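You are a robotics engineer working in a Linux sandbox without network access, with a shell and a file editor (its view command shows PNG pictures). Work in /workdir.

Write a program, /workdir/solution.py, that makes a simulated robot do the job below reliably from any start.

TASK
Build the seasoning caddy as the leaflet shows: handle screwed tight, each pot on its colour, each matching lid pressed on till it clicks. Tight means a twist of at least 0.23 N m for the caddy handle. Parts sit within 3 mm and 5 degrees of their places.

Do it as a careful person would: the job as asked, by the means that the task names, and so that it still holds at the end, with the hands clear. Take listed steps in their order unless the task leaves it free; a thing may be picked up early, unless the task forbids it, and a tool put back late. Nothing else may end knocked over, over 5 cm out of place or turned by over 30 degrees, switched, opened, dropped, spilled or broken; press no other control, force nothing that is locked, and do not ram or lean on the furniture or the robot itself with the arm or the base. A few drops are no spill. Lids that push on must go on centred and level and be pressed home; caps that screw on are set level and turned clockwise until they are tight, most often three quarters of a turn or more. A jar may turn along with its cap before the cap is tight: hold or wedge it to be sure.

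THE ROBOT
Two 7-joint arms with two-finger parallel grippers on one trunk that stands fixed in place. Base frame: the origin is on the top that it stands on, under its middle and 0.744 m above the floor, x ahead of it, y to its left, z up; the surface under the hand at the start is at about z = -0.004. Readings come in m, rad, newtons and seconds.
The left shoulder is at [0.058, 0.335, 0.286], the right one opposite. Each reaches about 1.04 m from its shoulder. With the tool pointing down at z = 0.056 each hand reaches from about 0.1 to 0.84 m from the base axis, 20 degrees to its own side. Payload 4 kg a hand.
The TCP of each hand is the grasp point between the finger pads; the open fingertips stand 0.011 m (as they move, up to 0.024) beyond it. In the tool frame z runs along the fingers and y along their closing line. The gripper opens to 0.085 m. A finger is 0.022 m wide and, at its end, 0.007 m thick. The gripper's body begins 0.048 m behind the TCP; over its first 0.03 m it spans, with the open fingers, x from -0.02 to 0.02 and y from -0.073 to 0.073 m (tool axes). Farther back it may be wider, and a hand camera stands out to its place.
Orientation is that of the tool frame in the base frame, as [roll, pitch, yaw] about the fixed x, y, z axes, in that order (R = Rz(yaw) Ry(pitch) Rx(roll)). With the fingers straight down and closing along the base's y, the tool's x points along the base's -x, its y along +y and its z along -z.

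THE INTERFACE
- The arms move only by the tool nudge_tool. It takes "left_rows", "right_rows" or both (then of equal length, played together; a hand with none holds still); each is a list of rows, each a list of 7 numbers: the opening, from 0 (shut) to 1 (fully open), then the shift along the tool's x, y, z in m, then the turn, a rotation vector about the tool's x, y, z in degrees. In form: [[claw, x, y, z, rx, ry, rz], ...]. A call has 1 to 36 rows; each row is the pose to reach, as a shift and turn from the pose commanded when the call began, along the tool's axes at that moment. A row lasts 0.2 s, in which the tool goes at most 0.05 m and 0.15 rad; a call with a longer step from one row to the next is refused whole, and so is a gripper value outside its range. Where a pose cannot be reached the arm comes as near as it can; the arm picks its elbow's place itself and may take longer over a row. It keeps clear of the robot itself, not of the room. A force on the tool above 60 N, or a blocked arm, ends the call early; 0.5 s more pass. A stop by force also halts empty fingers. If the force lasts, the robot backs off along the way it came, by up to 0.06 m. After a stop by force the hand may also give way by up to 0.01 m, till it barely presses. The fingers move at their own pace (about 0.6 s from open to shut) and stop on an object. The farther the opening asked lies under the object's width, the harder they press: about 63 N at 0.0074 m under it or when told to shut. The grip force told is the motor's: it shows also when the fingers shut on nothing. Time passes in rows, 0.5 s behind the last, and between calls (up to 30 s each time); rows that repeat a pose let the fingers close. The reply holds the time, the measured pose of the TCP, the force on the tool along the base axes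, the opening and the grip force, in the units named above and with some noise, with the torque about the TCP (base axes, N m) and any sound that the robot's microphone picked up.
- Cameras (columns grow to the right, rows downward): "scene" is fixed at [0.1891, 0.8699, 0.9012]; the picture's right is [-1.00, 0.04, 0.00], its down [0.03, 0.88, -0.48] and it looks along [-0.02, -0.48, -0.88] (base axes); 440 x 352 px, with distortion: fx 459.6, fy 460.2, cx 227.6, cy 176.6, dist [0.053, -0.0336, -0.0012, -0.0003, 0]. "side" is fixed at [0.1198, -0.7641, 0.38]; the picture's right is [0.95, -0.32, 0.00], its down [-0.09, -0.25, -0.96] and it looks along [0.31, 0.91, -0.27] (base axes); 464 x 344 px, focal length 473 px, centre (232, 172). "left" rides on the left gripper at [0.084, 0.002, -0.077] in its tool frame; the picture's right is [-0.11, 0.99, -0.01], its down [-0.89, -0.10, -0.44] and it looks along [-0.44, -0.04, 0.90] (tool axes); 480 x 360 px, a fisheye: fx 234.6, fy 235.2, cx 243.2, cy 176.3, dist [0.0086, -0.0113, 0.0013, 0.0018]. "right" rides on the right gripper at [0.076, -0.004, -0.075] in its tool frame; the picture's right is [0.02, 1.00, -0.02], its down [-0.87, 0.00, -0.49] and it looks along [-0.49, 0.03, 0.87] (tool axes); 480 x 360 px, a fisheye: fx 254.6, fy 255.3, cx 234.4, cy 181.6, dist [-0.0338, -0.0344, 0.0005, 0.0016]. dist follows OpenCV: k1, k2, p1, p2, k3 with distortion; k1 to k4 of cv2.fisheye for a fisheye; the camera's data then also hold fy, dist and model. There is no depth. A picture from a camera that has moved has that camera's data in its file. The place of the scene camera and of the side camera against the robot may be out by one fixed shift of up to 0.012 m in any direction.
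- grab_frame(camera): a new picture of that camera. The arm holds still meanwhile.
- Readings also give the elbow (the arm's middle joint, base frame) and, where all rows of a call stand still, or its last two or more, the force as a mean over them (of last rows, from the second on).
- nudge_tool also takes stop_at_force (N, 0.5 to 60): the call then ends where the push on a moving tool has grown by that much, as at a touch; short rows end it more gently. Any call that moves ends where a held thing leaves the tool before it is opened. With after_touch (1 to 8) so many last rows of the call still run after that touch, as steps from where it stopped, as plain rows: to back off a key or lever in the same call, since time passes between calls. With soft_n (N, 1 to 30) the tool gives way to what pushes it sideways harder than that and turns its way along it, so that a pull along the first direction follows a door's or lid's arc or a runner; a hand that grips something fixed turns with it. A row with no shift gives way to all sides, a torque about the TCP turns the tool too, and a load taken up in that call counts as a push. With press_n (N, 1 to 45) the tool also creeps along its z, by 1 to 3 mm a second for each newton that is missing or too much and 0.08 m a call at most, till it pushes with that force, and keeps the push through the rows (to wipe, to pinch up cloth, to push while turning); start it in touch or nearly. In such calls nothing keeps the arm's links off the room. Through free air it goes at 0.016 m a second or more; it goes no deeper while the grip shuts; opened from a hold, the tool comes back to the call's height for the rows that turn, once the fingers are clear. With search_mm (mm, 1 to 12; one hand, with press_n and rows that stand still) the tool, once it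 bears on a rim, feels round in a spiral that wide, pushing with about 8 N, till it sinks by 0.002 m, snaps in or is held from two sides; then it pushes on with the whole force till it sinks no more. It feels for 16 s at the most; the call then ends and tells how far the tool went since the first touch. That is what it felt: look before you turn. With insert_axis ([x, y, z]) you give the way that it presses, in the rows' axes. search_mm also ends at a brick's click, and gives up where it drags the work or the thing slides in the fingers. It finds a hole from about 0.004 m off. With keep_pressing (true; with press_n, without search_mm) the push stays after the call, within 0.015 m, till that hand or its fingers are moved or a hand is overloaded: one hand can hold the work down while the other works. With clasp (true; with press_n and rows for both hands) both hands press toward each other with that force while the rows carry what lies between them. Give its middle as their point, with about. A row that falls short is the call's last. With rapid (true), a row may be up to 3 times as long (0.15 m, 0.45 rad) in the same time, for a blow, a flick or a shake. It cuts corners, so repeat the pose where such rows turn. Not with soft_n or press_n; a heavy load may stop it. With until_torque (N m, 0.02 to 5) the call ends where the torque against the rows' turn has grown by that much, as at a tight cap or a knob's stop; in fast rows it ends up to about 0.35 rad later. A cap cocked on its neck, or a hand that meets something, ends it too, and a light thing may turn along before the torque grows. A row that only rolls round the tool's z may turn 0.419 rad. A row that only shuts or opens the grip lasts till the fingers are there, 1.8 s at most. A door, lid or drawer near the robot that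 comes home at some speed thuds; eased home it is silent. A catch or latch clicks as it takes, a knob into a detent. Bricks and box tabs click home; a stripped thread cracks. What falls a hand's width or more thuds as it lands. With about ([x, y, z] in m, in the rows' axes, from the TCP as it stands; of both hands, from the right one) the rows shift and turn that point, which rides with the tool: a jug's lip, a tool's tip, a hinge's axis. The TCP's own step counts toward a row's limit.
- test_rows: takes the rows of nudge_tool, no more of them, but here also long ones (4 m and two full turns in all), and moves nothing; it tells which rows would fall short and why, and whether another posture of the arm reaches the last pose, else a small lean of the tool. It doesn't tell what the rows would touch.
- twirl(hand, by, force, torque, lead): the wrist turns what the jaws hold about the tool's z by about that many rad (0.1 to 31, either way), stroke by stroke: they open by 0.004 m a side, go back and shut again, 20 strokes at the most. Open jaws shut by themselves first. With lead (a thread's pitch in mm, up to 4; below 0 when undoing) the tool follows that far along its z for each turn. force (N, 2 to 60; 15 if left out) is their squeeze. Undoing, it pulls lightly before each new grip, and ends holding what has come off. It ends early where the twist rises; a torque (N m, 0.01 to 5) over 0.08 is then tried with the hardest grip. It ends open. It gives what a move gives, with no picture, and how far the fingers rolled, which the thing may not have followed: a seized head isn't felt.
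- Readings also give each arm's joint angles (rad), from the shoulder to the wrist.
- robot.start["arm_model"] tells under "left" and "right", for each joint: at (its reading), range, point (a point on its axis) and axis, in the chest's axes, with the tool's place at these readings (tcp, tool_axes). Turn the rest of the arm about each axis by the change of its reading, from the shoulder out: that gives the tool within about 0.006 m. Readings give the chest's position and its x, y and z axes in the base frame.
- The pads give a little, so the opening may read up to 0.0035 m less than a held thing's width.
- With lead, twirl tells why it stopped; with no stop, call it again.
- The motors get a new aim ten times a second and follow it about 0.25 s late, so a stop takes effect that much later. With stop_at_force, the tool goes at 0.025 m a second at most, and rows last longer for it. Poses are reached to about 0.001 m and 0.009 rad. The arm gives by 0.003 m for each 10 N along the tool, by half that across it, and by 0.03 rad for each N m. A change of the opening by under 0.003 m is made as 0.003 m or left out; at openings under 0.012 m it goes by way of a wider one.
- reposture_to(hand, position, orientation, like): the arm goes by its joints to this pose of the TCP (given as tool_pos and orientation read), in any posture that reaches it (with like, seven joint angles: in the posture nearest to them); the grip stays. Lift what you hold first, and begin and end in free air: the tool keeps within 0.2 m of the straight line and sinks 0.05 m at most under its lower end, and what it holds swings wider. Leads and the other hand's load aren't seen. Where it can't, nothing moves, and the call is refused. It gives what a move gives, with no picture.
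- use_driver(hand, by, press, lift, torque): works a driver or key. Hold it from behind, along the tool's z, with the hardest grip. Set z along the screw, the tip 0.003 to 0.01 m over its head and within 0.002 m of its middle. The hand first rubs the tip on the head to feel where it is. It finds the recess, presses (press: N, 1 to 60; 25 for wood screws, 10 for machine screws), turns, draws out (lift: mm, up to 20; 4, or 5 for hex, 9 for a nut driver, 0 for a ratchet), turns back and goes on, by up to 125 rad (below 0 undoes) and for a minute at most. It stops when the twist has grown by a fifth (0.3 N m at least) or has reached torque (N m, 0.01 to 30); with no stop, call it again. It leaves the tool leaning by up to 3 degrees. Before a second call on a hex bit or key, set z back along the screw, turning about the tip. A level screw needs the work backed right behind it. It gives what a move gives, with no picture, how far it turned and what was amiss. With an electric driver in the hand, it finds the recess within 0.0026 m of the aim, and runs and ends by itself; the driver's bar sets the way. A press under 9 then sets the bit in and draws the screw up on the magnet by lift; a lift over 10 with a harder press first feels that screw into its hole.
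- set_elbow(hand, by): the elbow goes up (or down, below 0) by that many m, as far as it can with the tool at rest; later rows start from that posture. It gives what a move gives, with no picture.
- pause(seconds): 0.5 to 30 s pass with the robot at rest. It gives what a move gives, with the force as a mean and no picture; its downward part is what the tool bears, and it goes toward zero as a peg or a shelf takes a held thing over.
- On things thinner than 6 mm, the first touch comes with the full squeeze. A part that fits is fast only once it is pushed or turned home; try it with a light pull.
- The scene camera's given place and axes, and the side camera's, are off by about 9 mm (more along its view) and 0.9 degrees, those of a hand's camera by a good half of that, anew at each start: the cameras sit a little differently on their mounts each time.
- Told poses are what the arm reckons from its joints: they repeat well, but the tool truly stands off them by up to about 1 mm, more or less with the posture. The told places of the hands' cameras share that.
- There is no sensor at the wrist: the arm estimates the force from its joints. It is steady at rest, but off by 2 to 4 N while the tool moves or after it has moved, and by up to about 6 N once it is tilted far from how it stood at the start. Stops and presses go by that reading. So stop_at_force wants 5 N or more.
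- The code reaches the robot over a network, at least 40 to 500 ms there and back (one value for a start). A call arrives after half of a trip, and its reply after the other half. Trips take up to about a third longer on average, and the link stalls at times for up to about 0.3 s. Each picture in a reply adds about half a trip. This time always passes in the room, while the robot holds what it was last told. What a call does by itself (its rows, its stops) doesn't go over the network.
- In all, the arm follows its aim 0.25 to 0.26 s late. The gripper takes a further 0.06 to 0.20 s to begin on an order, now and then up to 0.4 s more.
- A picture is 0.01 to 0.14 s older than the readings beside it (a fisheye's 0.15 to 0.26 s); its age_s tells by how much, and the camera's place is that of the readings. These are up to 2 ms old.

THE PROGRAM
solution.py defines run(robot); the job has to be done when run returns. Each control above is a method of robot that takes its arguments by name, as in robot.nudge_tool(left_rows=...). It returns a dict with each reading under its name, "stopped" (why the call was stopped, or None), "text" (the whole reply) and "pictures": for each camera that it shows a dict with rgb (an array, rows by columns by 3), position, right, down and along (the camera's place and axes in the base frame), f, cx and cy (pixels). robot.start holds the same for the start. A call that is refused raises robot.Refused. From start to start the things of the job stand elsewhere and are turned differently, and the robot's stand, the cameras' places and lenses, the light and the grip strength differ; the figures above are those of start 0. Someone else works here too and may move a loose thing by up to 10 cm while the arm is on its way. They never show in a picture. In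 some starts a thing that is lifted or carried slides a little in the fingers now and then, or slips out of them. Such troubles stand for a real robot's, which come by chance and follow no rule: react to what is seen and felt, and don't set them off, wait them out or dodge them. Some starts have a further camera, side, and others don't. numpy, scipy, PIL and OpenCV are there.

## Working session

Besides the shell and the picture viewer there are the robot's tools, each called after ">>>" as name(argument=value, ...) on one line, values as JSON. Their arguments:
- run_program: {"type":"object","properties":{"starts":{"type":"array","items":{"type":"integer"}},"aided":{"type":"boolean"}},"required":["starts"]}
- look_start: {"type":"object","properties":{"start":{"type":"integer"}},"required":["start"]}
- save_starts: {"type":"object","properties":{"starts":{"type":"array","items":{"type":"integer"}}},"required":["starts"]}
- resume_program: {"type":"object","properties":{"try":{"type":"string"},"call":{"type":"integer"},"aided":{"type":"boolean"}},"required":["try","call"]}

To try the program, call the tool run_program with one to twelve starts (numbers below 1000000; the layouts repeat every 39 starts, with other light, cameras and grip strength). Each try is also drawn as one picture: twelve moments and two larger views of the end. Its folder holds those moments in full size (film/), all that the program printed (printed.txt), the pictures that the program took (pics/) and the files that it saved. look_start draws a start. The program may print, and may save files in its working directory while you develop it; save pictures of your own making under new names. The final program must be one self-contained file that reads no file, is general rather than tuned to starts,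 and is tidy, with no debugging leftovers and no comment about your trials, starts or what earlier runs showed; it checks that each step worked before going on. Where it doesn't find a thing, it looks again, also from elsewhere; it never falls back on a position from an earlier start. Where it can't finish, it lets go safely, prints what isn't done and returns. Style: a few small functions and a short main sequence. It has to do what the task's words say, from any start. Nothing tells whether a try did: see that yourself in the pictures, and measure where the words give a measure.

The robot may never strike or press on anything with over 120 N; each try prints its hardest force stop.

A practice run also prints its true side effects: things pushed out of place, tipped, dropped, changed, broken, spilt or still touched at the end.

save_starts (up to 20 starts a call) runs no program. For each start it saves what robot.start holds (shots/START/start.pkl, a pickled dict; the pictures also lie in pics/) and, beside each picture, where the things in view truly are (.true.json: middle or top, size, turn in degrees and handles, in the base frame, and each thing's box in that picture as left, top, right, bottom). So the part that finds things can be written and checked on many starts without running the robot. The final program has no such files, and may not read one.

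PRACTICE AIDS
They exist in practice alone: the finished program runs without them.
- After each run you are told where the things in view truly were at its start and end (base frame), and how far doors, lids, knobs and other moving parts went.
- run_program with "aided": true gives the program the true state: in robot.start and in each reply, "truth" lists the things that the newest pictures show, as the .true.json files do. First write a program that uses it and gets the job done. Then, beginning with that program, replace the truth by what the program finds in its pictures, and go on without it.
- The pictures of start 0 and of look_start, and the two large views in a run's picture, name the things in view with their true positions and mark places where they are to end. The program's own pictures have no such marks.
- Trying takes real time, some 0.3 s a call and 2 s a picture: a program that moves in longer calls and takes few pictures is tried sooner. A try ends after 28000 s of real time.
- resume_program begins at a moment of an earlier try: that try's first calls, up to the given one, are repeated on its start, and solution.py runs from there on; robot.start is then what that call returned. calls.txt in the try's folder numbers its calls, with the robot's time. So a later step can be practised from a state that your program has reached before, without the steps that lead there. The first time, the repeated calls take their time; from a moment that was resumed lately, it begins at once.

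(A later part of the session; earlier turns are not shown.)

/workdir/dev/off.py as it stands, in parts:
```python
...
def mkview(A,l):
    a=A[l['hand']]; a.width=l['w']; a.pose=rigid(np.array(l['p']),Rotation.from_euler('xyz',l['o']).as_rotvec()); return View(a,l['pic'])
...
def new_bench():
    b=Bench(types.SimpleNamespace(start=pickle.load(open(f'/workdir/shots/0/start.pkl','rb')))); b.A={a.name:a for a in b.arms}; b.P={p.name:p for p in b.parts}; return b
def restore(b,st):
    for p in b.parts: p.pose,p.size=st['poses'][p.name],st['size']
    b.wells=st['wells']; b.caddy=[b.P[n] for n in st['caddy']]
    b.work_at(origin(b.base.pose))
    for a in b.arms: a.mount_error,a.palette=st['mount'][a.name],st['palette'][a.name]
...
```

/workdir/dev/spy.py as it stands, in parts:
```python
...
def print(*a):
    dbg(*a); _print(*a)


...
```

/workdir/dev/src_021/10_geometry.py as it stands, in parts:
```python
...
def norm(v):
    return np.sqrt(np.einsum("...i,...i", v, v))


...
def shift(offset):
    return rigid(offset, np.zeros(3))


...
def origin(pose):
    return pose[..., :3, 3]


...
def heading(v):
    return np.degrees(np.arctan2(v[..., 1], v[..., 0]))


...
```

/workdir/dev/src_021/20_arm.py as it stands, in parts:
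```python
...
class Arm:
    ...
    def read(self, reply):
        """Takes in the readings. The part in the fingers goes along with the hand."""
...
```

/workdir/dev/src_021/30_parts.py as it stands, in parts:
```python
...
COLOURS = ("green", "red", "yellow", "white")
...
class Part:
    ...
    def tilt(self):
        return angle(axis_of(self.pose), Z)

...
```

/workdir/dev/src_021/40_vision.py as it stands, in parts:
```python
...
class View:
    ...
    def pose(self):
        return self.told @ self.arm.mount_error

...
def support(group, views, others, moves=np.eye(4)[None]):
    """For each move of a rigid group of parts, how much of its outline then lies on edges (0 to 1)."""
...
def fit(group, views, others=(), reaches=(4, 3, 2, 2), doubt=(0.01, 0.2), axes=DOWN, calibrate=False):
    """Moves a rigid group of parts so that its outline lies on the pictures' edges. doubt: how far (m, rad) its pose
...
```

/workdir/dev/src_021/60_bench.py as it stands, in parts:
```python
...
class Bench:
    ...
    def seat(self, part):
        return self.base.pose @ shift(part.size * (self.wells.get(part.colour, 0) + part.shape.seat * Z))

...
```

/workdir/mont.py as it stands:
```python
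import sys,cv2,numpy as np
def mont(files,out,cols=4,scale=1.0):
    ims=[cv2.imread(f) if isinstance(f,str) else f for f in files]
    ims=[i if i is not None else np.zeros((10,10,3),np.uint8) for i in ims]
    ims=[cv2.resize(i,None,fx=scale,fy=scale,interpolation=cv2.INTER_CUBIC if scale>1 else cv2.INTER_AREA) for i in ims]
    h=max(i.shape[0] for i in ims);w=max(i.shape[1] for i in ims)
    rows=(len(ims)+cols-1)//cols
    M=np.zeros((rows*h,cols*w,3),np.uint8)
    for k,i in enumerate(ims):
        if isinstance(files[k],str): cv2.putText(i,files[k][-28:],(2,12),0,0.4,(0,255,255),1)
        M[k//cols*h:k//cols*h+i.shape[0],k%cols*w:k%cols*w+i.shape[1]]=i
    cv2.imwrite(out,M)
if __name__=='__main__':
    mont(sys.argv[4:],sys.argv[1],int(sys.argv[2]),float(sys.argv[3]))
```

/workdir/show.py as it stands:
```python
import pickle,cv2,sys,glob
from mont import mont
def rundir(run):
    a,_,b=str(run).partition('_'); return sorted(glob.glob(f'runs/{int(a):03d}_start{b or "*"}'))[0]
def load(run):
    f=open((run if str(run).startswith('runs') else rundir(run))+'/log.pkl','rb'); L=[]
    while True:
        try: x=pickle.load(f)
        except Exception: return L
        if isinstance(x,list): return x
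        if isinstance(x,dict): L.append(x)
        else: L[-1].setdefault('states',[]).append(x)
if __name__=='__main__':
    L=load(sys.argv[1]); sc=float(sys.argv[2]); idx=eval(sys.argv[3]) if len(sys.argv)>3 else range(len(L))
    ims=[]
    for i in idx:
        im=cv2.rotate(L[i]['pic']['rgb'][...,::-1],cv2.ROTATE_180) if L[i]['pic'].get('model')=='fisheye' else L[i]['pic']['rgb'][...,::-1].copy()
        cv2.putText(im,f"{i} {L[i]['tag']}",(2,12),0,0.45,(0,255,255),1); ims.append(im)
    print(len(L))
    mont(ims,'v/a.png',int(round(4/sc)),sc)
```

View /workdir/v/a.png

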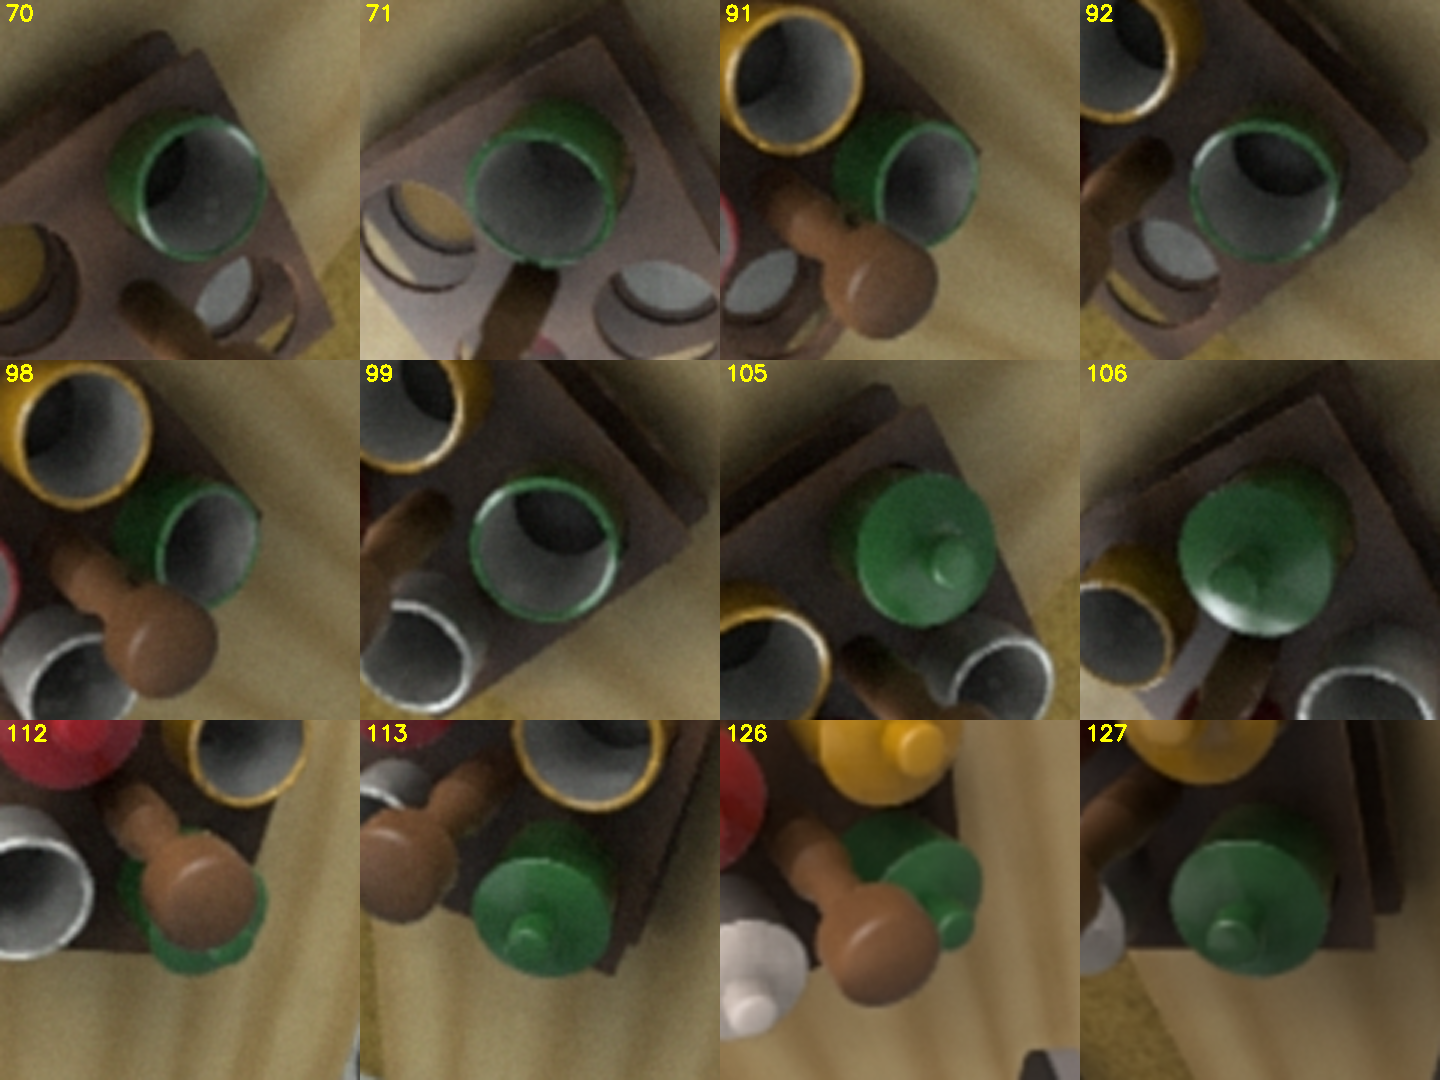

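```bash
cd /workdir && cat t18.py; cat lib0.py | head -60
```

```text
exec(open('dev/off.py').read())
L=load(sys.argv[1]); b=new_bench(); ims=[]
for n in eval(sys.argv[2]):
    k=next(i for i in range(n,len(L)) if 'states' in L[i]); restore(b,L[k]['states'][-1][2]); v=mkview(b.A,L[n])
    ims.append(draw(v,b.parts,2))
mont(ims,'v/a.png',2,0.9)
import numpy as np, cv2, pickle, time
from scipy.spatial.transform import Rotation as Rot
DOWN=np.diag([-1.,1,-1])
def rz(a): return Rot.from_euler('z',a,degrees=True).as_matrix()
def ry(a): return Rot.from_euler('y',a,degrees=True).as_matrix()
def rx(a): return Rot.from_euler('x',a,degrees=True).as_matrix()
def unit(v): v=np.asarray(v,float); return v/np.linalg.norm(v)
LOG=[]
TRUTH={}
def note(r):
    for t in r.get('truth') or []:
        TRUTH[t['name']]=t
class Hand:
    def __init__(s,robot,name):
        s.robot,s.name=robot,name
        s.read(robot.start); s.claw=min(1,s.width/0.085)
        s.cp,s.cR=s.p.copy(),s.R.copy()
        c=robot.start['pictures'].get(name) or robot.grab_frame(camera=name)['pictures'][name]
        s.camp=s.R.T@(c['position']-s.p); s.camR=s.R.T@np.array([c['right'],c['down'],c['along']]).T
    def read(s,r):
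        n=s.name; s.r=r; note(r)
        s.p=np.array(r[n+'_tool_pos']); s.R=Rot.from_euler('xyz',r[n+'_orientation']).as_matrix()
        s.width=r[n+'_gripper_width']; s.f=np.array(r[n+'_contact_force']); s.q=np.array(r[n+'_joint angles']); s.t=np.array(r[n+'_ft_torque'])
        return r
    def extra(s,r):
        return [l for l in r['text'].split('\n') if not l.startswith(('left_','right_','chest','time_s','left joints','right joints'))]
    def show(s,tag=''):
        print(tag,s.name,'t',s.r['time_s'],'p',s.p.round(4),'err',((s.p-s.cp)*1e3).round(1),np.degrees(Rot.from_matrix(s.R@s.cR.T).as_rotvec()).round(2),'F',s.f,'T',s.t,'w',s.width,s.r[s.name+'_grasp_force'],s.extra(s.r))
    def rows(s,rows,**k):
        return s.read(s.robot.nudge_tool(**{s.name+'_rows':[[float(x) for x in r] for r in rows]},**k))
    def go(s,p=None,R=None,claw=None,step=0.04,hold=0,tag='go',**k):
        p=s.cp if p is None else np.array(p,float); R=s.cR if R is None else R
        if claw is not None: s.claw=claw
        d=s.cR.T@(p-s.cp); w=Rot.from_matrix(s.cR.T@R).as_rotvec()
        n=max(1,int(np.ceil(max(np.linalg.norm(d)/step,np.linalg.norm(w)/0.14))))
        rows=[[s.claw,*(d*i/n),*np.degrees(w*i/n)] for i in range(1,n+1)]
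        s.cp,s.cR=p,R
        r=s.rows(rows+[rows[-1]]*hold,**k); s.show(tag)
        if r['stopped'] or 'press_n' in k: s.cp,s.cR=s.p.copy(),s.R.copy()
        return r
    def snap(s,tag='',cam=None):
        r=s.robot.grab_frame(camera=cam or s.name); note(r)
        LOG.append(dict(tag=tag,hand=s.name,p=s.p,R=s.R,pic=r['pictures'][cam or s.name],truth=r.get('truth')))
        return r['pictures'][cam or s.name]
    def view(s,target,R,dist,tag=''):
        d=R@s.camR@unit([0,-0.2,1])
        s.go(np.array(target)-d*dist-R@s.camp,R); return s.snap(tag)
def save(): pickle.dump(LOG,open('log.pkl','wb'))
Z=np.array([0,0,1.])
C=lambda n: np.array(TRUTH[n]['centre'])
top=lambda n: np.array([*C(n)[:2],TRUTH[n]['foot_top_z'][1]])
def tell(*ns):
    for n in ns: print('   ',*[v for k,v in TRUTH[n].items() if k not in('box','size')])
def repo(H,p,R,like=None):
    k={} if like is None else dict(like=like)
    H.read(H.robot.reposture_to(hand=H.name,position=[float(x) for x in p],orientation=list(Rot.from_matrix(R).as_euler('xyz')),**k)); H.cp,H.cR=np.array(p,float),R; H.show('rep'); print(H.q)
```

```bash
cd /workdir && cat dev/off.py; cat > t27.py <<'E'
exec(open('dev/off.py').read())
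for run in sys.argv[1:]:
    L=load(run); b=new_bench(); print(run)
    for k,e in enumerate(L):
        st=[s for s in e.get('states',[]) if s[0]=='SEAT']
        if not st or not ('pot' in st[0][1] or 'lid' in st[0][1]): continue
        restore(b,st[0][2]); vs=[mkview(b.A,L[n]) for n in (k-1,k)]
        P={p.name:p for p in b.parts}; out=[]
        for c in COLOURS:
            g=[P[c+' '+n] for n in ('pot','lid') if P[c+' '+n] in b.caddy or c+' '+n==st[0][1]]
            if not g: continue
            for p in g: p.pose=b.seat(p)
            fit(g,vs,b.parts,doubt=(0.002,(0.06,0.06,0.1)))
            top=g[0].pose@shift(62*g[0].size*Z)-b.seat(g[0])@shift(62*g[0].size*Z)
            out.append(f"{c[0]} {g[0].tilt():.1f} top {norm(origin(top)[:2])*1e3:.1f} z{origin(top)[2]*1e3:4.1f} s{support(g,vs,b.parts)[0]:.2f}")
        print(f"  {k:3d} {st[0][1]:11s}"," | ".join(out))
E
python3 t27.py 21_93 21_88 21_89 21_90 21_91
```

```text
import sys,glob,pickle,time,types
sys.path.insert(0,'/workdir')
import os
os.environ['OPENBLAS_NUM_THREADS']='1'
from show import load,rundir
from mont import mont
for f in sorted(glob.glob('/workdir/src/*.py')): exec(compile(open(f).read(),f,'exec'))
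cv2.setNumThreads(1)
def note(*a): pass
def dbg(*a): pass
np.set_printoptions(precision=2,suppress=True,linewidth=200)
def fake_arms(s=0):
    r=types.SimpleNamespace(start=pickle.load(open(f'/workdir/shots/{s%39}/start.pkl','rb')))
    A={n:Arm(r,n) for n in('left','right')}
    return A
def mkview(A,l):
    a=A[l['hand']]; a.width=l['w']; a.pose=rigid(np.array(l['p']),Rotation.from_euler('xyz',l['o']).as_rotvec()); return View(a,l['pic'])
def truths(L):
    T={}
    for l in L:
        for t in l['truth'] or []: T[t['name']]=t
    return T
def draw(v,parts,k=2,mask=False,crop=None):
    im=v.picture['rgb'][...,::-1].copy()
    if mask: im[...,0][v.free==0]=120
    im=cv2.resize(im,None,fx=k,fy=k,interpolation=cv2.INTER_CUBIC)
    for p in parts:
        if p.pose is None: continue
        P=edge_offsets(p,v,parts,2)[0]
        for u in v.pixels(P)-BORDER: cv2.circle(im,tuple(((u+.5)*k*8-4).astype(int).tolist()),6,(255,255,0),-1,cv2.LINE_AA,3)
    if crop is not None:
        u=v.pixels(crop[0][None])[0]-BORDER; im=cv2.getRectSubPix(im,(crop[1]*k,crop[1]*k),(float(u[0]*k),float(u[1]*k)))
    return cv2.rotate(im,cv2.ROTATE_180)
def read_pal(base,VS):
    ring=circle(12,WELL_FLOOR*Z)[0]
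    spots=np.array([w+ring for w in WELLS]+[circle(13,18*Z)[0][:len(ring)]])
    out={}
    for arm in {v.arm for v in VS}:
        use=nearest([v for v in VS if v.arm is arm],base.middle(),5)
        tints=np.median([v.tones.reshape(-1,3)[v.index(v.inside(v.pixels(placed(base.frame(),spots)))),1:] for v in use],(0,2))
        order=max(itertools.permutations(range(4)),key=lambda o:np.sum(tints[list(o)]*[[-1,0],[1,0],[0,-1],[0,0]]))
        arm.palette=dict(zip(COLOURS+('wood',),map(tuple,tints[list(order)+[4]])))
    return order
def all_parts(size):
    P=[Part('four hole plate',PLATE),Part('caddy handle',HANDLE)]+[Part(c+' pot lid',LID,c) for c in COLOURS]+[Part(c+' seasoning pot',POT,c) for c in COLOURS]+[Part('wooden spacer',SPACER)]
    for p in P: p.size=size
    return P
def scene(d):
    L=pickle.load(open(d+'/log.pkl','rb')); A=fake_arms(); VS=[mkview(A,l) for l in L]; T=truths(L)
    base=Part('caddy base',BASE); base.pose,base.size,me=pickle.load(open('cal.pkl','rb'))[d]
    for n in A: A[n].mount_error=me[n]
    read_pal(base,VS); return A,VS,T,base
def true_name(part):
    return {"base": "caddy base", "spacer": "wooden spacer", "plate": "four hole plate", "handle": "caddy handle"}.get(
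        part.name, part.name.replace(" pot", " seasoning pot").replace(" lid", " pot lid"))
def new_bench():
    b=Bench(types.SimpleNamespace(start=pickle.load(open(f'/workdir/shots/0/start.pkl','rb')))); b.A={a.name:a for a in b.arms}; b.P={p.name:p for p in b.parts}; return b
def restore(b,st):
    for p in b.parts: p.pose,p.size=st['poses'][p.name],st['size']
    b.wells=st['wells']; b.caddy=[b.P[n] for n in st['caddy']]
    b.work_at(origin(b.base.pose))
    for a in b.arms: a.mount_error,a.palette=st['mount'][a.name],st['palette'][a.name]
def survey_scene(d):
    "bench calibrated afresh from the first 17 pictures of a run"
    L=load(d)
    n=next((i+1 for i,l in enumerate(L) if 'states' in l),17); L=L[max(0,n-(17 if int(d[5:8])<16 else 25)):n]
    b=new_bench(); VS=[mkview(b.A,l) for l in L]; T=truths(L)
    b.spot_base(VS[0],np.array([.32,L[0]['p'][1],.012])); b.calibrate(VS[1:]); return b,VS[1:],T
def scenes():
    return [d for d in sorted(glob.glob('runs/0*')) if int(d[5:8])>=12 and d not in('runs/012_start0',) and os.path.exists(d+'/log.pkl') and os.path.getsize(d+'/log.pkl')>8e6 and not os.path.exists(d+'/skip')]
21_93
   71 green pot   g 0.0 top 0.2 z-0.1 s0.77
   80 red pot     g 0.4 top 0.2 z 0.6 s0.83 | r 0.6 top 1.1 z 0.1 s0.84
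   92 yellow pot  g 4.4 top 1.0 z 2.6 s0.81 | r 0.5 top 1.0 z 1.2 s0.81 | y 0.4 top 1.8 z 0.9 s0.83
   99 white pot   g 4.8 top 0.9 z 2.2 s0.80 | r 0.6 top 0.8 z 0.9 s0.81 | y 0.3 top 1.7 z 1.0 s0.85 | w 0.5 top 0.6 z 1.2 s0.81
  106 green lid   g 4.6 top 1.8 z 3.1 s0.76 | r 1.2 top 1.4 z 0.4 s0.79 | y 0.9 top 1.1 z 0.4 s0.84 | w 2.3 top 0.6 z 0.6 s0.73
  113 red lid     g 3.7 top 2.1 z 2.6 s0.82 | r 0.8 top 1.5 z 1.4 s0.83 | y 0.5 top 1.2 z 0.6 s0.80 | w 1.0 top 0.5 z 1.8 s0.78
  120 yellow lid  g 4.2 top 2.1 z 2.2 s0.79 | r 1.0 top 1.2 z 1.6 s0.74 | y 1.5 top 1.3 z 1.3 s0.82 | w 0.2 top 0.6 z 0.6 s0.76
  127 white lid   g 4.9 top 2.0 z 2.3 s0.84 | r 1.7 top 1.3 z 1.7 s0.88 | y 1.3 top 1.2 z 1.3 s0.86 | w 1.3 top 1.2 z 1.4 s0.77
21_88
   71 green pot   g 0.8 top 0.8 z 0.4 s0.86
   78 red pot     g 1.1 top 0.8 z 0.1 s0.85 | r 0.7 top 1.6 z-0.1 s0.83
   85 yellow pot  g 0.8 top 2.5 z 0.6 s0.86 | r 0.3 top 0.7 z 0.9 s0.82 | y 0.3 top 2.5 z 0.1 s0.72
   92 white pot   g 0.7 top 2.4 z 0.8 s0.83 | r 0.4 top 0.7 z 0.9 s0.79 | y 0.1 top 2.4 z-0.1 s0.77 | w 0.4 top 1.7 z 0.2 s0.75
   99 green lid   g 0.7 top 1.2 z 0.7 s0.67 | r 0.3 top 1.0 z 0.6 s0.80 | y 0.9 top 2.7 z 0.4 s0.76 | w 3.7 top 1.7 z-1.1 s0.71
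  106 red lid     g 1.2 top 2.3 z 0.6 s0.76 | r 1.5 top 1.2 z 0.2 s0.76 | y 0.7 top 0.8 z-0.5 s0.74 | w 0.4 top 1.7 z-0.0 s0.74
  113 yellow lid  g 2.0 top 2.0 z 1.6 s0.86 | r 1.9 top 1.5 z 1.7 s0.83 | y 1.8 top 0.9 z 1.2 s0.87 | w 1.1 top 1.3 z 0.4 s0.77
  120 white lid   g 0.1 top 0.5 z 1.0 s0.68 | r 0.4 top 0.9 z 0.7 s0.75 | y 1.0 top 2.7 z 1.1 s0.80 | w 1.7 top 3.7 z 1.0 s0.74
21_89
   69 green pot   g 0.6 top 1.0 z 1.3 s0.87
   76 red pot     g 0.6 top 1.0 z 1.0 s0.87 | r 0.5 top 0.1 z 0.7 s0.82
   83 yellow pot  g 4.3 top 2.3 z 0.7 s0.81 | r 0.2 top 0.3 z 0.9 s0.81 | y 0.2 top 1.2 z 0.9 s0.83
   90 white pot   g 1.4 top 0.9 z 0.3 s0.76 | r 3.0 top 1.9 z 0.1 s0.77 | y 0.9 top 1.8 z-0.2 s0.77 | w 0.1 top 1.2 z 0.7 s0.76
   97 green lid   g 0.3 top 0.8 z 0.9 s0.72 | r 0.6 top 0.5 z 0.1 s0.78 | y 0.2 top 1.2 z 0.6 s0.83 | w 0.6 top 0.7 z 0.8 s0.78
  104 red lid     g 2.1 top 0.5 z 1.5 s0.77 | r 2.1 top 0.6 z 0.9 s0.70 | y 0.1 top 1.3 z 0.5 s0.76 | w 0.6 top 1.1 z 0.1 s0.77
  111 yellow lid  g 1.4 top 1.0 z 1.1 s0.72 | r 0.1 top 0.2 z 1.6 s0.75 | y 1.0 top 1.0 z 1.4 s0.82 | w 2.2 top 1.1 z-0.0 s0.75
  118 white lid   g 1.7 top 1.0 z 1.8 s0.82 | r 0.6 top 0.4 z 1.6 s0.83 | y 0.4 top 0.5 z 0.6 s0.84 | w 0.5 top 0.9 z 0.7 s0.79
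21_90
   66 green pot   g 0.6 top 0.9 z 0.9 s0.85
   73 red pot     g 0.4 top 1.0 z 0.8 s0.75 | r 0.4 top 0.3 z 0.3 s0.79
   80 yellow pot  g 0.8 top 1.0 z 0.3 s0.82 | r 2.9 top 0.6 z-0.7 s0.80 | y 0.8 top 0.4 z 0.4 s0.80
   89 white pot   g 1.7 top 1.2 z 0.8 s0.75 | r 0.6 top 0.6 z 1.1 s0.81 | y 1.0 top 0.4 z-0.3 s0.85 | w 0.5 top 0.8 z 0.7 s0.81
   97 green lid   g 1.9 top 1.0 z 1.2 s0.77 | r 0.8 top 1.2 z 1.3 s0.83 | y 1.9 top 0.8 z 0.0 s0.78 | w 2.8 top 1.3 z-0.3 s0.77
  104 red lid     g 0.6 top 1.0 z 0.9 s0.78 | r 0.6 top 0.3 z 1.1 s0.78 | y 1.3 top 1.4 z-0.7 s0.84 | w 0.5 top 1.2 z 0.5 s0.76
  111 yellow lid  g 1.4 top 0.9 z 0.8 s0.84 | r 0.7 top 0.3 z 0.6 s0.76 | y 1.4 top 1.0 z 1.3 s0.86 | w 0.7 top 1.4 z 0.9 s0.83
  118 white lid   g 2.0 top 0.9 z 1.0 s0.79 | r 0.8 top 0.1 z 0.6 s0.80 | y 1.7 top 0.9 z 1.1 s0.79 | w 0.8 top 1.3 z 1.4 s0.78
21_91
   62 green pot   g 0.6 top 1.1 z 0.4 s0.84
   69 red pot     g 0.3 top 1.1 z 1.3 s0.82 | r 0.3 top 2.0 z 0.7 s0.82
   76 yellow pot  g 1.2 top 1.2 z 1.1 s0.86 | r 4.2 top 1.6 z-1.3 s0.76 | y 1.0 top 0.3 z 0.7 s0.82
   83 white pot   g 1.2 top 1.1 z 0.8 s0.79 | r 0.2 top 1.9 z-0.0 s0.79 | y 1.2 top 0.4 z 0.1 s0.84 | w 0.6 top 0.3 z 0.3 s0.81
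   90 green lid   g 1.7 top 0.4 z 1.6 s0.81 | r 0.7 top 1.8 z-0.2 s0.82 | y 1.4 top 0.2 z-0.2 s0.82 | w 1.0 top 0.2 z 0.8 s0.79
  101 red lid     g 0.8 top 0.1 z 1.9 s0.80 | r 1.0 top 1.5 z 0.9 s0.79 | y 1.2 top 0.8 z 1.0 s0.77 | w 0.5 top 0.1 z 0.3 s0.71
  108 yellow lid  g 0.5 top 0.2 z 1.6 s0.78 | r 0.6 top 1.4 z 1.3 s0.79 | y 1.4 top 1.5 z 1.0 s0.72 | w 0.6 top 0.1 z 0.4 s0.71
  115 white lid   g 1.9 top 0.4 z 1.4 s0.82 | r 0.6 top 1.4 z 1.3 s0.87 | y 1.5 top 1.3 z 1.3 s0.82 | w 1.4 top 1.1 z 1.0 s0.76
```

```bash
cd /workdir && for k in spacer plate handle pot lid; do echo $k; grep -h "^\* SEAT" runs/0{18,19,20,21}_*/dbg.txt | grep "$k pic" | sed 's/.*tilt\([0-9.]*\).*/\1/' | sort -n | tail -12 | tr '\n' ' '; echo; done; grep -h -B12 "STROKE.*True" runs/021_start91/dbg.txt | sed 's/ q\[[^]]*\]//' | cut -c1-260; grep "twist base\|STROKE\|SQUAR" runs/021_start91/dbg.txt; python3 - <<'E'
exec(open('dev/off.py').read())
L=load('21_91')
print([(k,round(heading(e['states'][-1][2]['poses']['base'][:3,0]),1)) for k,e in enumerate(L) if 'states' in e and k<66])
E
```

```text
spacer
0.4 0.4 0.4 0.5 0.5 0.5 0.6 0.6 0.6 0.6 0.7 0.9 
plate
0.9 0.9 0.9 0.9 0.9 0.9 0.9 0.9 1.0 1.0 1.0 1.0 
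handle
0.7 0.8 0.8 0.9 1.0 1.0 1.0 1.1 1.1 1.2 1.3 1.4 
pot
1.6 1.6 1.9 1.9 1.9 2.0 2.0 2.0 2.2 2.3 2.3 2.5 
lid
1.4 1.5 1.6 1.6 1.6 1.6 1.6 1.7 1.7 1.9 1.9 2.3 
   #348 nudge l 6 t806 p[0.3531, 0.0957, 0.1525] F[-6.8, -0.4, 28.2] T[0.17, 0.13, -0.19] w0.0327 g66.5 {'press_n': 30, 'insert_axis': [-0.0, 0.0, 1.0]} 
   #349 nudge l 32 t814 p[0.3541, 0.0955, 0.152] F[-4.5, 3.0, 30.7] T[-0.06, -0.05, -0.05] w0.0327 g66.3 {'press_n': 30, 'insert_axis': [-0.0, 0.0, 1.0], 'until_torque': 0.36} 
   #350 nudge l 3 t816 p[0.3541, 0.0957, 0.152] F[-0.3, -2.0, 3.7] T[-0.14, -0.32, -0.07] w0.0327 g66.5  
   #351 nudge l 1 t817 p[0.3535, 0.0965, 0.1521] F[0.3, 0.1, 1.8] T[0.06, -0.12, -0.07] w0.0435 g0.0  
STROKE 159 False [-0.  -0.2 -0.5] 
   #352 nudge l 32 t824 p[0.3533, 0.0967, 0.1521] F[-1.2, -0.7, 1.0] T[0.12, -0.41, -0.13] w0.0435 g0.0  
   #353 nudge l 1 t825 p[0.3534, 0.0961, 0.1524] F[-1.1, -3.1, 1.8] T[0.11, -0.43, -0.14] w0.0327 g66.9  
   #354 nudge l 6 t827 p[0.3534, 0.0953, 0.152] F[-8.0, -0.4, 30.3] T[0.55, -0.32, -0.18] w0.0327 g66.7 {'press_n': 30, 'insert_axis': [-0.0, 0.0, 1.0]} 
   #355 nudge l 32 t831 p[0.353, 0.0962, 0.1517] F[-2.5, 0.3, 2.8] T[-0.04, -0.05, -0.24] w0.0327 g66.6 {'press_n': 30, 'insert_axis': [-0.0, 0.0, 1.0], 'until_torque': 0.36} ['stopped in row 13 (left hand): the torque grew by the amount asked; the commanded p
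   #356 nudge l 6 t832 p[0.3531, 0.0961, 0.1517] F[-7.6, 6.0, 29.4] T[0.12, 0.06, -0.29] w0.0327 g66.9 {'press_n': 30, 'insert_axis': [-0.004, 0.0016, 1.0]} 
   #357 nudge l 16 t839 p[0.3533, 0.0957, 0.1512] F[-2.4, 1.2, 4.3] T[0.01, -0.09, -0.07] w0.0324 g66.8 {'press_n': 30, 'insert_axis': [-0.004, 0.0016, 1.0], 'until_torque': 0.7} ['stopped in row 16 (left hand): the torque grew by the amount asked; the command
   #358 nudge l 1 t840 p[0.3535, 0.0948, 0.1509] F[0.1, -0.2, 1.1] T[0.16, -0.13, -0.1] w0.044 g0.1  
STROKE 71 True [-0.  -1.9 -1.7] []
* twist base pic49 [0.3581 0.1005 0.0445] tilt0.0 
* twist base pic51 [0.353  0.0973 0.0443] tilt0.0 
STROKE 159 False [ 0.  -0.2 -1.5] 
STROKE 159 False [ 0.1 -0.2 -2.6] 
STROKE 159 False [ 1.3 -1.1 -1.3] 
STROKE 159 False [ 0.4 -0.1 -2.3] 
STROKE 159 False [-0.2 -0.   1.2] 
* twist base pic53 [0.3535 0.0967 0.044 ] tilt0.0 
STROKE 160 False [ 0.2  0.3 -0.6] 
STROKE 159 False [-0.  -0.2 -0.5] 
STROKE 71 True [-0.  -1.9 -1.7] []
[(24, np.float64(74.5)), (26, np.float64(74.5)), (27, np.float64(74.5)), (28, np.float64(74.6)), (29, np.float64(74.6)), (31, np.float64(74.5)), (33, np.float64(74.5)), (35, np.float64(74.5)), (36, np.float64(74.5)), (37, np.float64(74.4)), (38, np.float64(74.5)), (40, np.float64(74.3)), (42, np.float64(74.3)), (44, np.float64(74.4)), (45, np.float64(74.4)), (46, np.float64(74.6)), (47, np.float64(73.9)), (49, np.float64(85.5)), (51, np.float64(84.8)), (53, np.float64(86.1)), (55, np.float64(87.6)), (57, np.float64(87.6)), (58, np.float64(87.6)), (59, np.float64(87.7)), (60, np.float64(87.5)), (62, np.float64(87.5)), (64, np.float64(87.5)), (65, np.float64(87.5))]
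```

```bash
cd /workdir && awk '/pic 45 /,/pic 50 /' runs/021_start91/dbg.txt | sed 's/ q\[[^]]*\]//' | cut -c1-330; for s in 88 89 90 91 92 93 94 95 96 97; do echo $s $(grep -v '^   #' runs/021_start$s/dbg.txt | awk '/SEAT plate/,/SEAT handle/' | grep "PLAN\|LOWER\|SEAT h\|^The" | sed 's/pic.*tilt/tilt/; s/handle //' | tail -5); done
```

```text
   #250 pic 45 left
* approach handle pic45 [0.23   0.0757 0.0105] tilt97.3  0.38
   #251 nudge l 1 t569 p[0.2023, 0.0598, 0.0813] F[-0.7, -1.0, 1.4] T[0.42, 0.02, -0.11] w0.0443 g0.0  
   #252 nudge l 15 t573 p[0.202, 0.0592, 0.0213] F[-1.3, -0.8, 0.6] T[0.09, -0.16, 0.11] w0.0443 g0.0 {'stop_at_force': 8} 
   #253 nudge l 1 t574 p[0.202, 0.0592, 0.0215] F[-1.3, -0.7, 0.9] T[0.1, -0.17, 0.11] w0.0324 g32.6  
   #254 nudge l 6 t576 p[0.202, 0.0599, 0.0618] F[-1.6, -0.1, -0.9] T[-0.03, -0.23, -0.25] w0.0324 g32.9  
   #255 nudge l 5 t577 p[0.2023, 0.0597, 0.2606] F[-1.5, -0.8, 0.5] T[0.03, -0.4, -0.16] w0.0324 g32.5  
   #256 repos l 0 t582 p[0.2714, 0.0686, 0.2604] F[-1.9, -1.9, 0.5] T[0.25, -0.34, -0.03] w0.0324 g33.3  
   #257 repos l 0 t586 p[0.3531, 0.0865, 0.2599] F[-2.0, -2.2, 1.4] T[0.18, -0.08, -0.11] w0.0324 g32.8  
   #258 nudge l 1 t587 p[0.3529, 0.0864, 0.26] F[-2.0, -2.5, 1.4] T[0.22, -0.09, -0.1] w0.0324 g32.9  
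   #259 pic 46 left
* in hand handle pic46 [0.3524 0.0867 0.2265] tilt26.5  0.74 foot moved [-0.9  0.9  0. ] [-0.1 -0.3  0.4]
* caddy base pic46 [0.3612 0.099  0.0446] tilt0.0  0.85
   #260 nudge l 6 t590 p[0.354, 0.0862, 0.1707] F[-1.1, -2.5, 1.3] T[0.19, -0.18, 0.03] w0.0324 g33.0  
   #261 nudge l 1 t590 p[0.354, 0.0862, 0.1706] F[-0.8, -2.6, 1.2] T[0.19, -0.22, 0.07] w0.0324 g33.0  
   #262 pic 47 left
* in hand handle pic47 [0.3612 0.0993 0.1406] tilt0.4  0.78 foot moved [ 0.1  0.3 -0.3] [-0.1  0.3  0.3]
* caddy base pic47 [0.3602 0.0982 0.0445] tilt0.0  0.76
   #263 nudge l 1 t592 p[0.3531, 0.0845, 0.1708] F[-1.1, -2.2, 1.3] T[0.19, -0.1, -0.06] w0.0324 g32.5  
   #264 nudge l 19 t595 p[0.3531, 0.0848, 0.1561] F[-1.5, -1.6, 1.6] T[0.24, -0.11, -0.11] w0.0324 g32.2 {'stop_at_force': 8} ["stopped in row 10 (left hand): the force on the tool changed by as much as was asked; the commanded pose now lies on the row's line, as far along as t"]
LOWER [ 0.3 -0.1 17.1]
   #265 nudge l 10 t610 p[0.3458, 0.0816, 0.1439] F[1.6, -6.8, 6.0] T[0.52, -0.07, 0.01] w0.0324 g32.7 {'press_n': 12, 'insert_axis': [0.9667, 0.0119, 0.2556], 'search_mm': 4} ['the left tool went since the first touch: [-0.0066, -0.0036, 0.0001]']
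   #266 nudge l 1 t610 p[0.3457, 0.0824, 0.1443] F[1.4, -6.3, 3.9] T[0.4, -0.24, 0.04] w0.0324 g33.2  
   #267 nudge l 6 t612 p[0.3459, 0.0822, 0.144] F[-0.1, -4.3, 1.5] T[0.44, -0.24, -0.03] w0.0324 g32.9 {'stop_at_force': 8} ["stopped in row 4 (left hand): the force on the tool changed by as much as was asked; the commanded pose now lies on the row's line, as far along as th"]
LOWER [-7.4 -2.7  5. ]
   #268 nudge l 1 t613 p[0.3446, 0.0842, 0.1438] F[-1.4, -2.6, 0.6] T[0.5, -0.28, 0.1] w0.044 g0.1  
   #269 nudge l 4 t614 p[0.3444, 0.0839, 0.1741] F[-0.9, -2.2, 1.6] T[0.28, -0.02, 0.15] w0.044 g0.1  
   #270 nudge l 4 t616 p[0.3447, 0.0839, 0.2598] F[-1.6, -1.1, 0.6] T[0.35, -0.19, 0.0] w0.044 g0.1  
   #271 repos l 0 t618 p[0.3731, 0.0615, 0.2599] F[-1.3, 0.0, 1.4] T[0.21, -0.06, -0.16] w0.044 g0.1  
   #272 repos l 0 t620 p[0.4003, 0.0408, 0.2601] F[-1.4, 0.5, 1.6] T[-0.01, -0.4, 0.08] w0.044 g0.0  
   #273 nudge l 2 t621 p[0.4004, 0.0408, 0.2001] F[-1.2, -0.5, 2.3] T[0.18, -0.33, -0.13] w0.044 g0.2  
   #274 nudge l 1 t622 p[0.4005, 0.0408, 0.2001] F[-1.0, -0.6, 1.8] T[0.2, -0.3, -0.13] w0.0853 g0.1  
   #275 pic 48 left
   #276 nudge l 2 t624 p[0.4002, 0.0409, 0.2602] F[1.3, -0.2, 0.9] T[0.02, 0.12, -0.03] w0.0853 g0.0  
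   #277 repos l 0 t627 p[0.3009, 0.124, 0.2607] F[-0.3, -0.7, 0.4] T[0.13, -0.23, -0.05] w0.0853 g0.0  
   #278 nudge l 2 t628 p[0.301, 0.1243, 0.2012] F[-1.2, -0.1, 0.0] T[-0.17, -0.3, -0.14] w0.0853 g0.1  
   #279 nudge l 1 t629 p[0.3007, 0.1245, 0.2011] F[-1.5, 0.0, 0.1] T[-0.2, -0.34, -0.15] w0.0853 g0.1  
   #280 pic 49 left
* caddy base pic49 [0.3589 0.1008 0.0445] tilt0.0  0.37
* twist plate pic49 [0.3589 0.1024 0.0599] tilt0.6 
* twist base pic49 [0.3581 0.1005 0.0445] tilt0.0 
* caddy SOUGHT base pic49 [0.3582 0.1006 0.0445] tilt0.0  0.39
* caddy SOUGHT base pic49 [0.3527 0.0964 0.0445] tilt0.0  0.82
* SEAT handle pic49 [0.3531 0.0978 0.1126] tilt0.6  0.72 [0.5 1.8 3.5]
   #281 nudge l 2 t634 p[0.3006, 0.1243, 0.2598] F[-0.4, -0.5, -0.5] T[0.14, -0.37, -0.18] w0.0853 g0.0  
   #282 repos l 0 t639 p[0.3825, 0.1586, 0.2595] F[-0.5, -0.5, 1.4] T[0.02, -0.27, -0.02] w0.0853 g0.0  
   #283 nudge l 2 t640 p[0.3829, 0.1597, 0.1997] F[-0.4, 0.4, 0.7] T[-0.08, -0.16, -0.02] w0.0853 g0.1  
   #284 nudge l 1 t641 p[0.3826, 0.1596, 0.2001] F[-0.6, 0.2, 0.5] T[-0.04, -0.22, -0.02] w0.0853 g0.1  
   #285 pic 50 left
88 PLAN left 7.9 34.0 50.0 62.7 True PLAN left 12.6 19.0 75.0 62.7 True PLAN left 12.6 18.0 75.0 62.7 True LOWER [-0.2 0.5 5.2] __pycache__ build.sh cal.pkl cal3.pkl dev found0.pkl found1.pkl g1.py g2.py g3.py geo.py inhand.pkl k1.py lib0.py mont.py o0.txt o1.txt o2.txt pics pots.pkl runs shots show.py solution.py src start0 t1.py t10.py t11.py t12.py t13.py t14.py t15.py t16.py t17.py t18.py t19.py t2.py t20.py t21.py t22.py t23.py t24.py t25.py t26.py t27.py t3.py t4.py t5.py t6.py t7.py t8.py t9.py tr.py v SEAT tilt0.2 0.73 [0.6 0. 4.6]
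89 PLAN left 11.8 3.0 3.0 62.7 False PLAN left 5.1 49.0 35.0 62.7 True LOWER [0. 0. 7.] __pycache__ build.sh cal.pkl cal3.pkl dev found0.pkl found1.pkl g1.py g2.py g3.py geo.py inhand.pkl k1.py lib0.py mont.py o0.txt o1.txt o2.txt pics pots.pkl runs shots show.py solution.py src start0 t1.py t10.py t11.py t12.py t13.py t14.py t15.py t16.py t17.py t18.py t19.py t2.py t20.py t21.py t22.py t23.py t24.py t25.py t26.py t27.py t3.py t4.py t5.py t6.py t7.py t8.py t9.py tr.py v SEAT tilt0.2 0.71 [-0.1 -0.2 5.9]
90 PLAN left 7.9 35.0 50.0 62.7 True LOWER [0.1 0.1 5.3] __pycache__ build.sh cal.pkl cal3.pkl dev found0.pkl found1.pkl g1.py g2.py g3.py geo.py inhand.pkl k1.py lib0.py mont.py o0.txt o1.txt o2.txt pics pots.pkl runs shots show.py solution.py src start0 t1.py t10.py t11.py t12.py t13.py t14.py t15.py t16.py t17.py t18.py t19.py t2.py t20.py t21.py t22.py t23.py t24.py t25.py t26.py t27.py t3.py t4.py t5.py t6.py t7.py t8.py t9.py tr.py v SEAT tilt0.5 0.73 [-0.2 0.8 5. ]
91 PLAN left 12.6 22.0 75.0 62.7 True LOWER [ 0.3 -0.1 17.1] LOWER [-7.4 -2.7 5. ] __pycache__ build.sh cal.pkl cal3.pkl dev found0.pkl found1.pkl g1.py g2.py g3.py geo.py inhand.pkl k1.py lib0.py mont.py o0.txt o1.txt o2.txt pics pots.pkl runs shots show.py solution.py src start0 t1.py t10.py t11.py t12.py t13.py t14.py t15.py t16.py t17.py t18.py t19.py t2.py t20.py t21.py t22.py t23.py t24.py t25.py t26.py t27.py t3.py t4.py t5.py t6.py t7.py t8.py t9.py tr.py v SEAT tilt0.6 0.72 [0.5 1.8 3.5]
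92 PLAN left 8.4 35.0 50.0 62.7 True PLAN left 9.8 27.0 60.0 62.7 True LOWER [ 1. -0.1 5.1] __pycache__ build.sh cal.pkl cal3.pkl dev found0.pkl found1.pkl g1.py g2.py g3.py geo.py inhand.pkl k1.py lib0.py mont.py o0.txt o1.txt o2.txt pics pots.pkl runs shots show.py solution.py src start0 t1.py t10.py t11.py t12.py t13.py t14.py t15.py t16.py t17.py t18.py t19.py t2.py t20.py t21.py t22.py t23.py t24.py t25.py t26.py t27.py t3.py t4.py t5.py t6.py t7.py t8.py t9.py tr.py v SEAT tilt0.3 0.72 [-0.1 0.5 3.9]
93 PLAN right 18.0 27.0 37.0 62.7 False PLAN right 6.5 28.0 55.0 62.7 True LOWER [-0.1 0.5 14.7] LOWER [-1.3 -1.6 5.1] __pycache__ build.sh cal.pkl cal3.pkl dev found0.pkl found1.pkl g1.py g2.py g3.py geo.py inhand.pkl k1.py lib0.py mont.py o0.txt o1.txt o2.txt pics pots.pkl runs shots show.py solution.py src start0 t1.py t10.py t11.py t12.py t13.py t14.py t15.py t16.py t17.py t18.py t19.py t2.py t20.py t21.py t22.py t23.py t24.py t25.py t26.py t27.py t3.py t4.py t5.py t6.py t7.py t8.py t9.py tr.py v SEAT tilt0.5 0.71 [-0.4 -1. 4.8]
94 PLAN right 7.8 57.0 40.0 62.7 True LOWER [0. 0. 4.3] __pycache__ build.sh cal.pkl cal3.pkl dev found0.pkl found1.pkl g1.py g2.py g3.py geo.py inhand.pkl k1.py lib0.py mont.py o0.txt o1.txt o2.txt pics pots.pkl runs shots show.py solution.py src start0 t1.py t10.py t11.py t12.py t13.py t14.py t15.py t16.py t17.py t18.py t19.py t2.py t20.py t21.py t22.py t23.py t24.py t25.py t26.py t27.py t3.py t4.py t5.py t6.py t7.py t8.py t9.py tr.py v SEAT tilt0.2 0.7 [-0.4 0.4 3.9]
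95 PLAN right 7.5 39.0 45.0 62.7 True LOWER [0.2 1. 6.5] __pycache__ build.sh cal.pkl cal3.pkl dev found0.pkl found1.pkl g1.py g2.py g3.py geo.py inhand.pkl k1.py lib0.py mont.py o0.txt o1.txt o2.txt pics pots.pkl runs shots show.py solution.py src start0 t1.py t10.py t11.py t12.py t13.py t14.py t15.py t16.py t17.py t18.py t19.py t2.py t20.py t21.py t22.py t23.py t24.py t25.py t26.py t27.py t3.py t4.py t5.py t6.py t7.py t8.py t9.py tr.py v SEAT tilt0.2 0.77 [0.3 0.5 6.1]
96 PLAN right 12.7 2.0 12.0 62.7 False PLAN left 5.2 44.0 40.0 62.7 True LOWER [-0.2 0.2 4.7] __pycache__ build.sh cal.pkl cal3.pkl dev found0.pkl found1.pkl g1.py g2.py g3.py geo.py inhand.pkl k1.py lib0.py mont.py o0.txt o1.txt o2.txt pics pots.pkl runs shots show.py solution.py src start0 t1.py t10.py t11.py t12.py t13.py t14.py t15.py t16.py t17.py t18.py t19.py t2.py t20.py t21.py t22.py t23.py t24.py t25.py t26.py t27.py t3.py t4.py t5.py t6.py t7.py t8.py t9.py tr.py v SEAT tilt0.3 0.74 [-0.5 0. 4.5]
97 PLAN left 14.9 31.0 27.0 62.7 False PLAN left 5.0 49.0 35.0 62.7 True PLAN left 4.9 48.0 35.0 62.7 True LOWER [0.8 0.4 4.8] __pycache__ build.sh cal.pkl cal3.pkl dev found0.pkl found1.pkl g1.py g2.py g3.py geo.py inhand.pkl k1.py lib0.py mont.py o0.txt o1.txt o2.txt pics pots.pkl runs shots show.py solution.py src start0 t1.py t10.py t11.py t12.py t13.py t14.py t15.py t16.py t17.py t18.py t19.py t2.py t20.py t21.py t22.py t23.py t24.py t25.py t26.py t27.py t3.py t4.py t5.py t6.py t7.py t8.py t9.py tr.py v SEAT tilt0.1 0.69 [-0.2 -0.3 4.1]
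```

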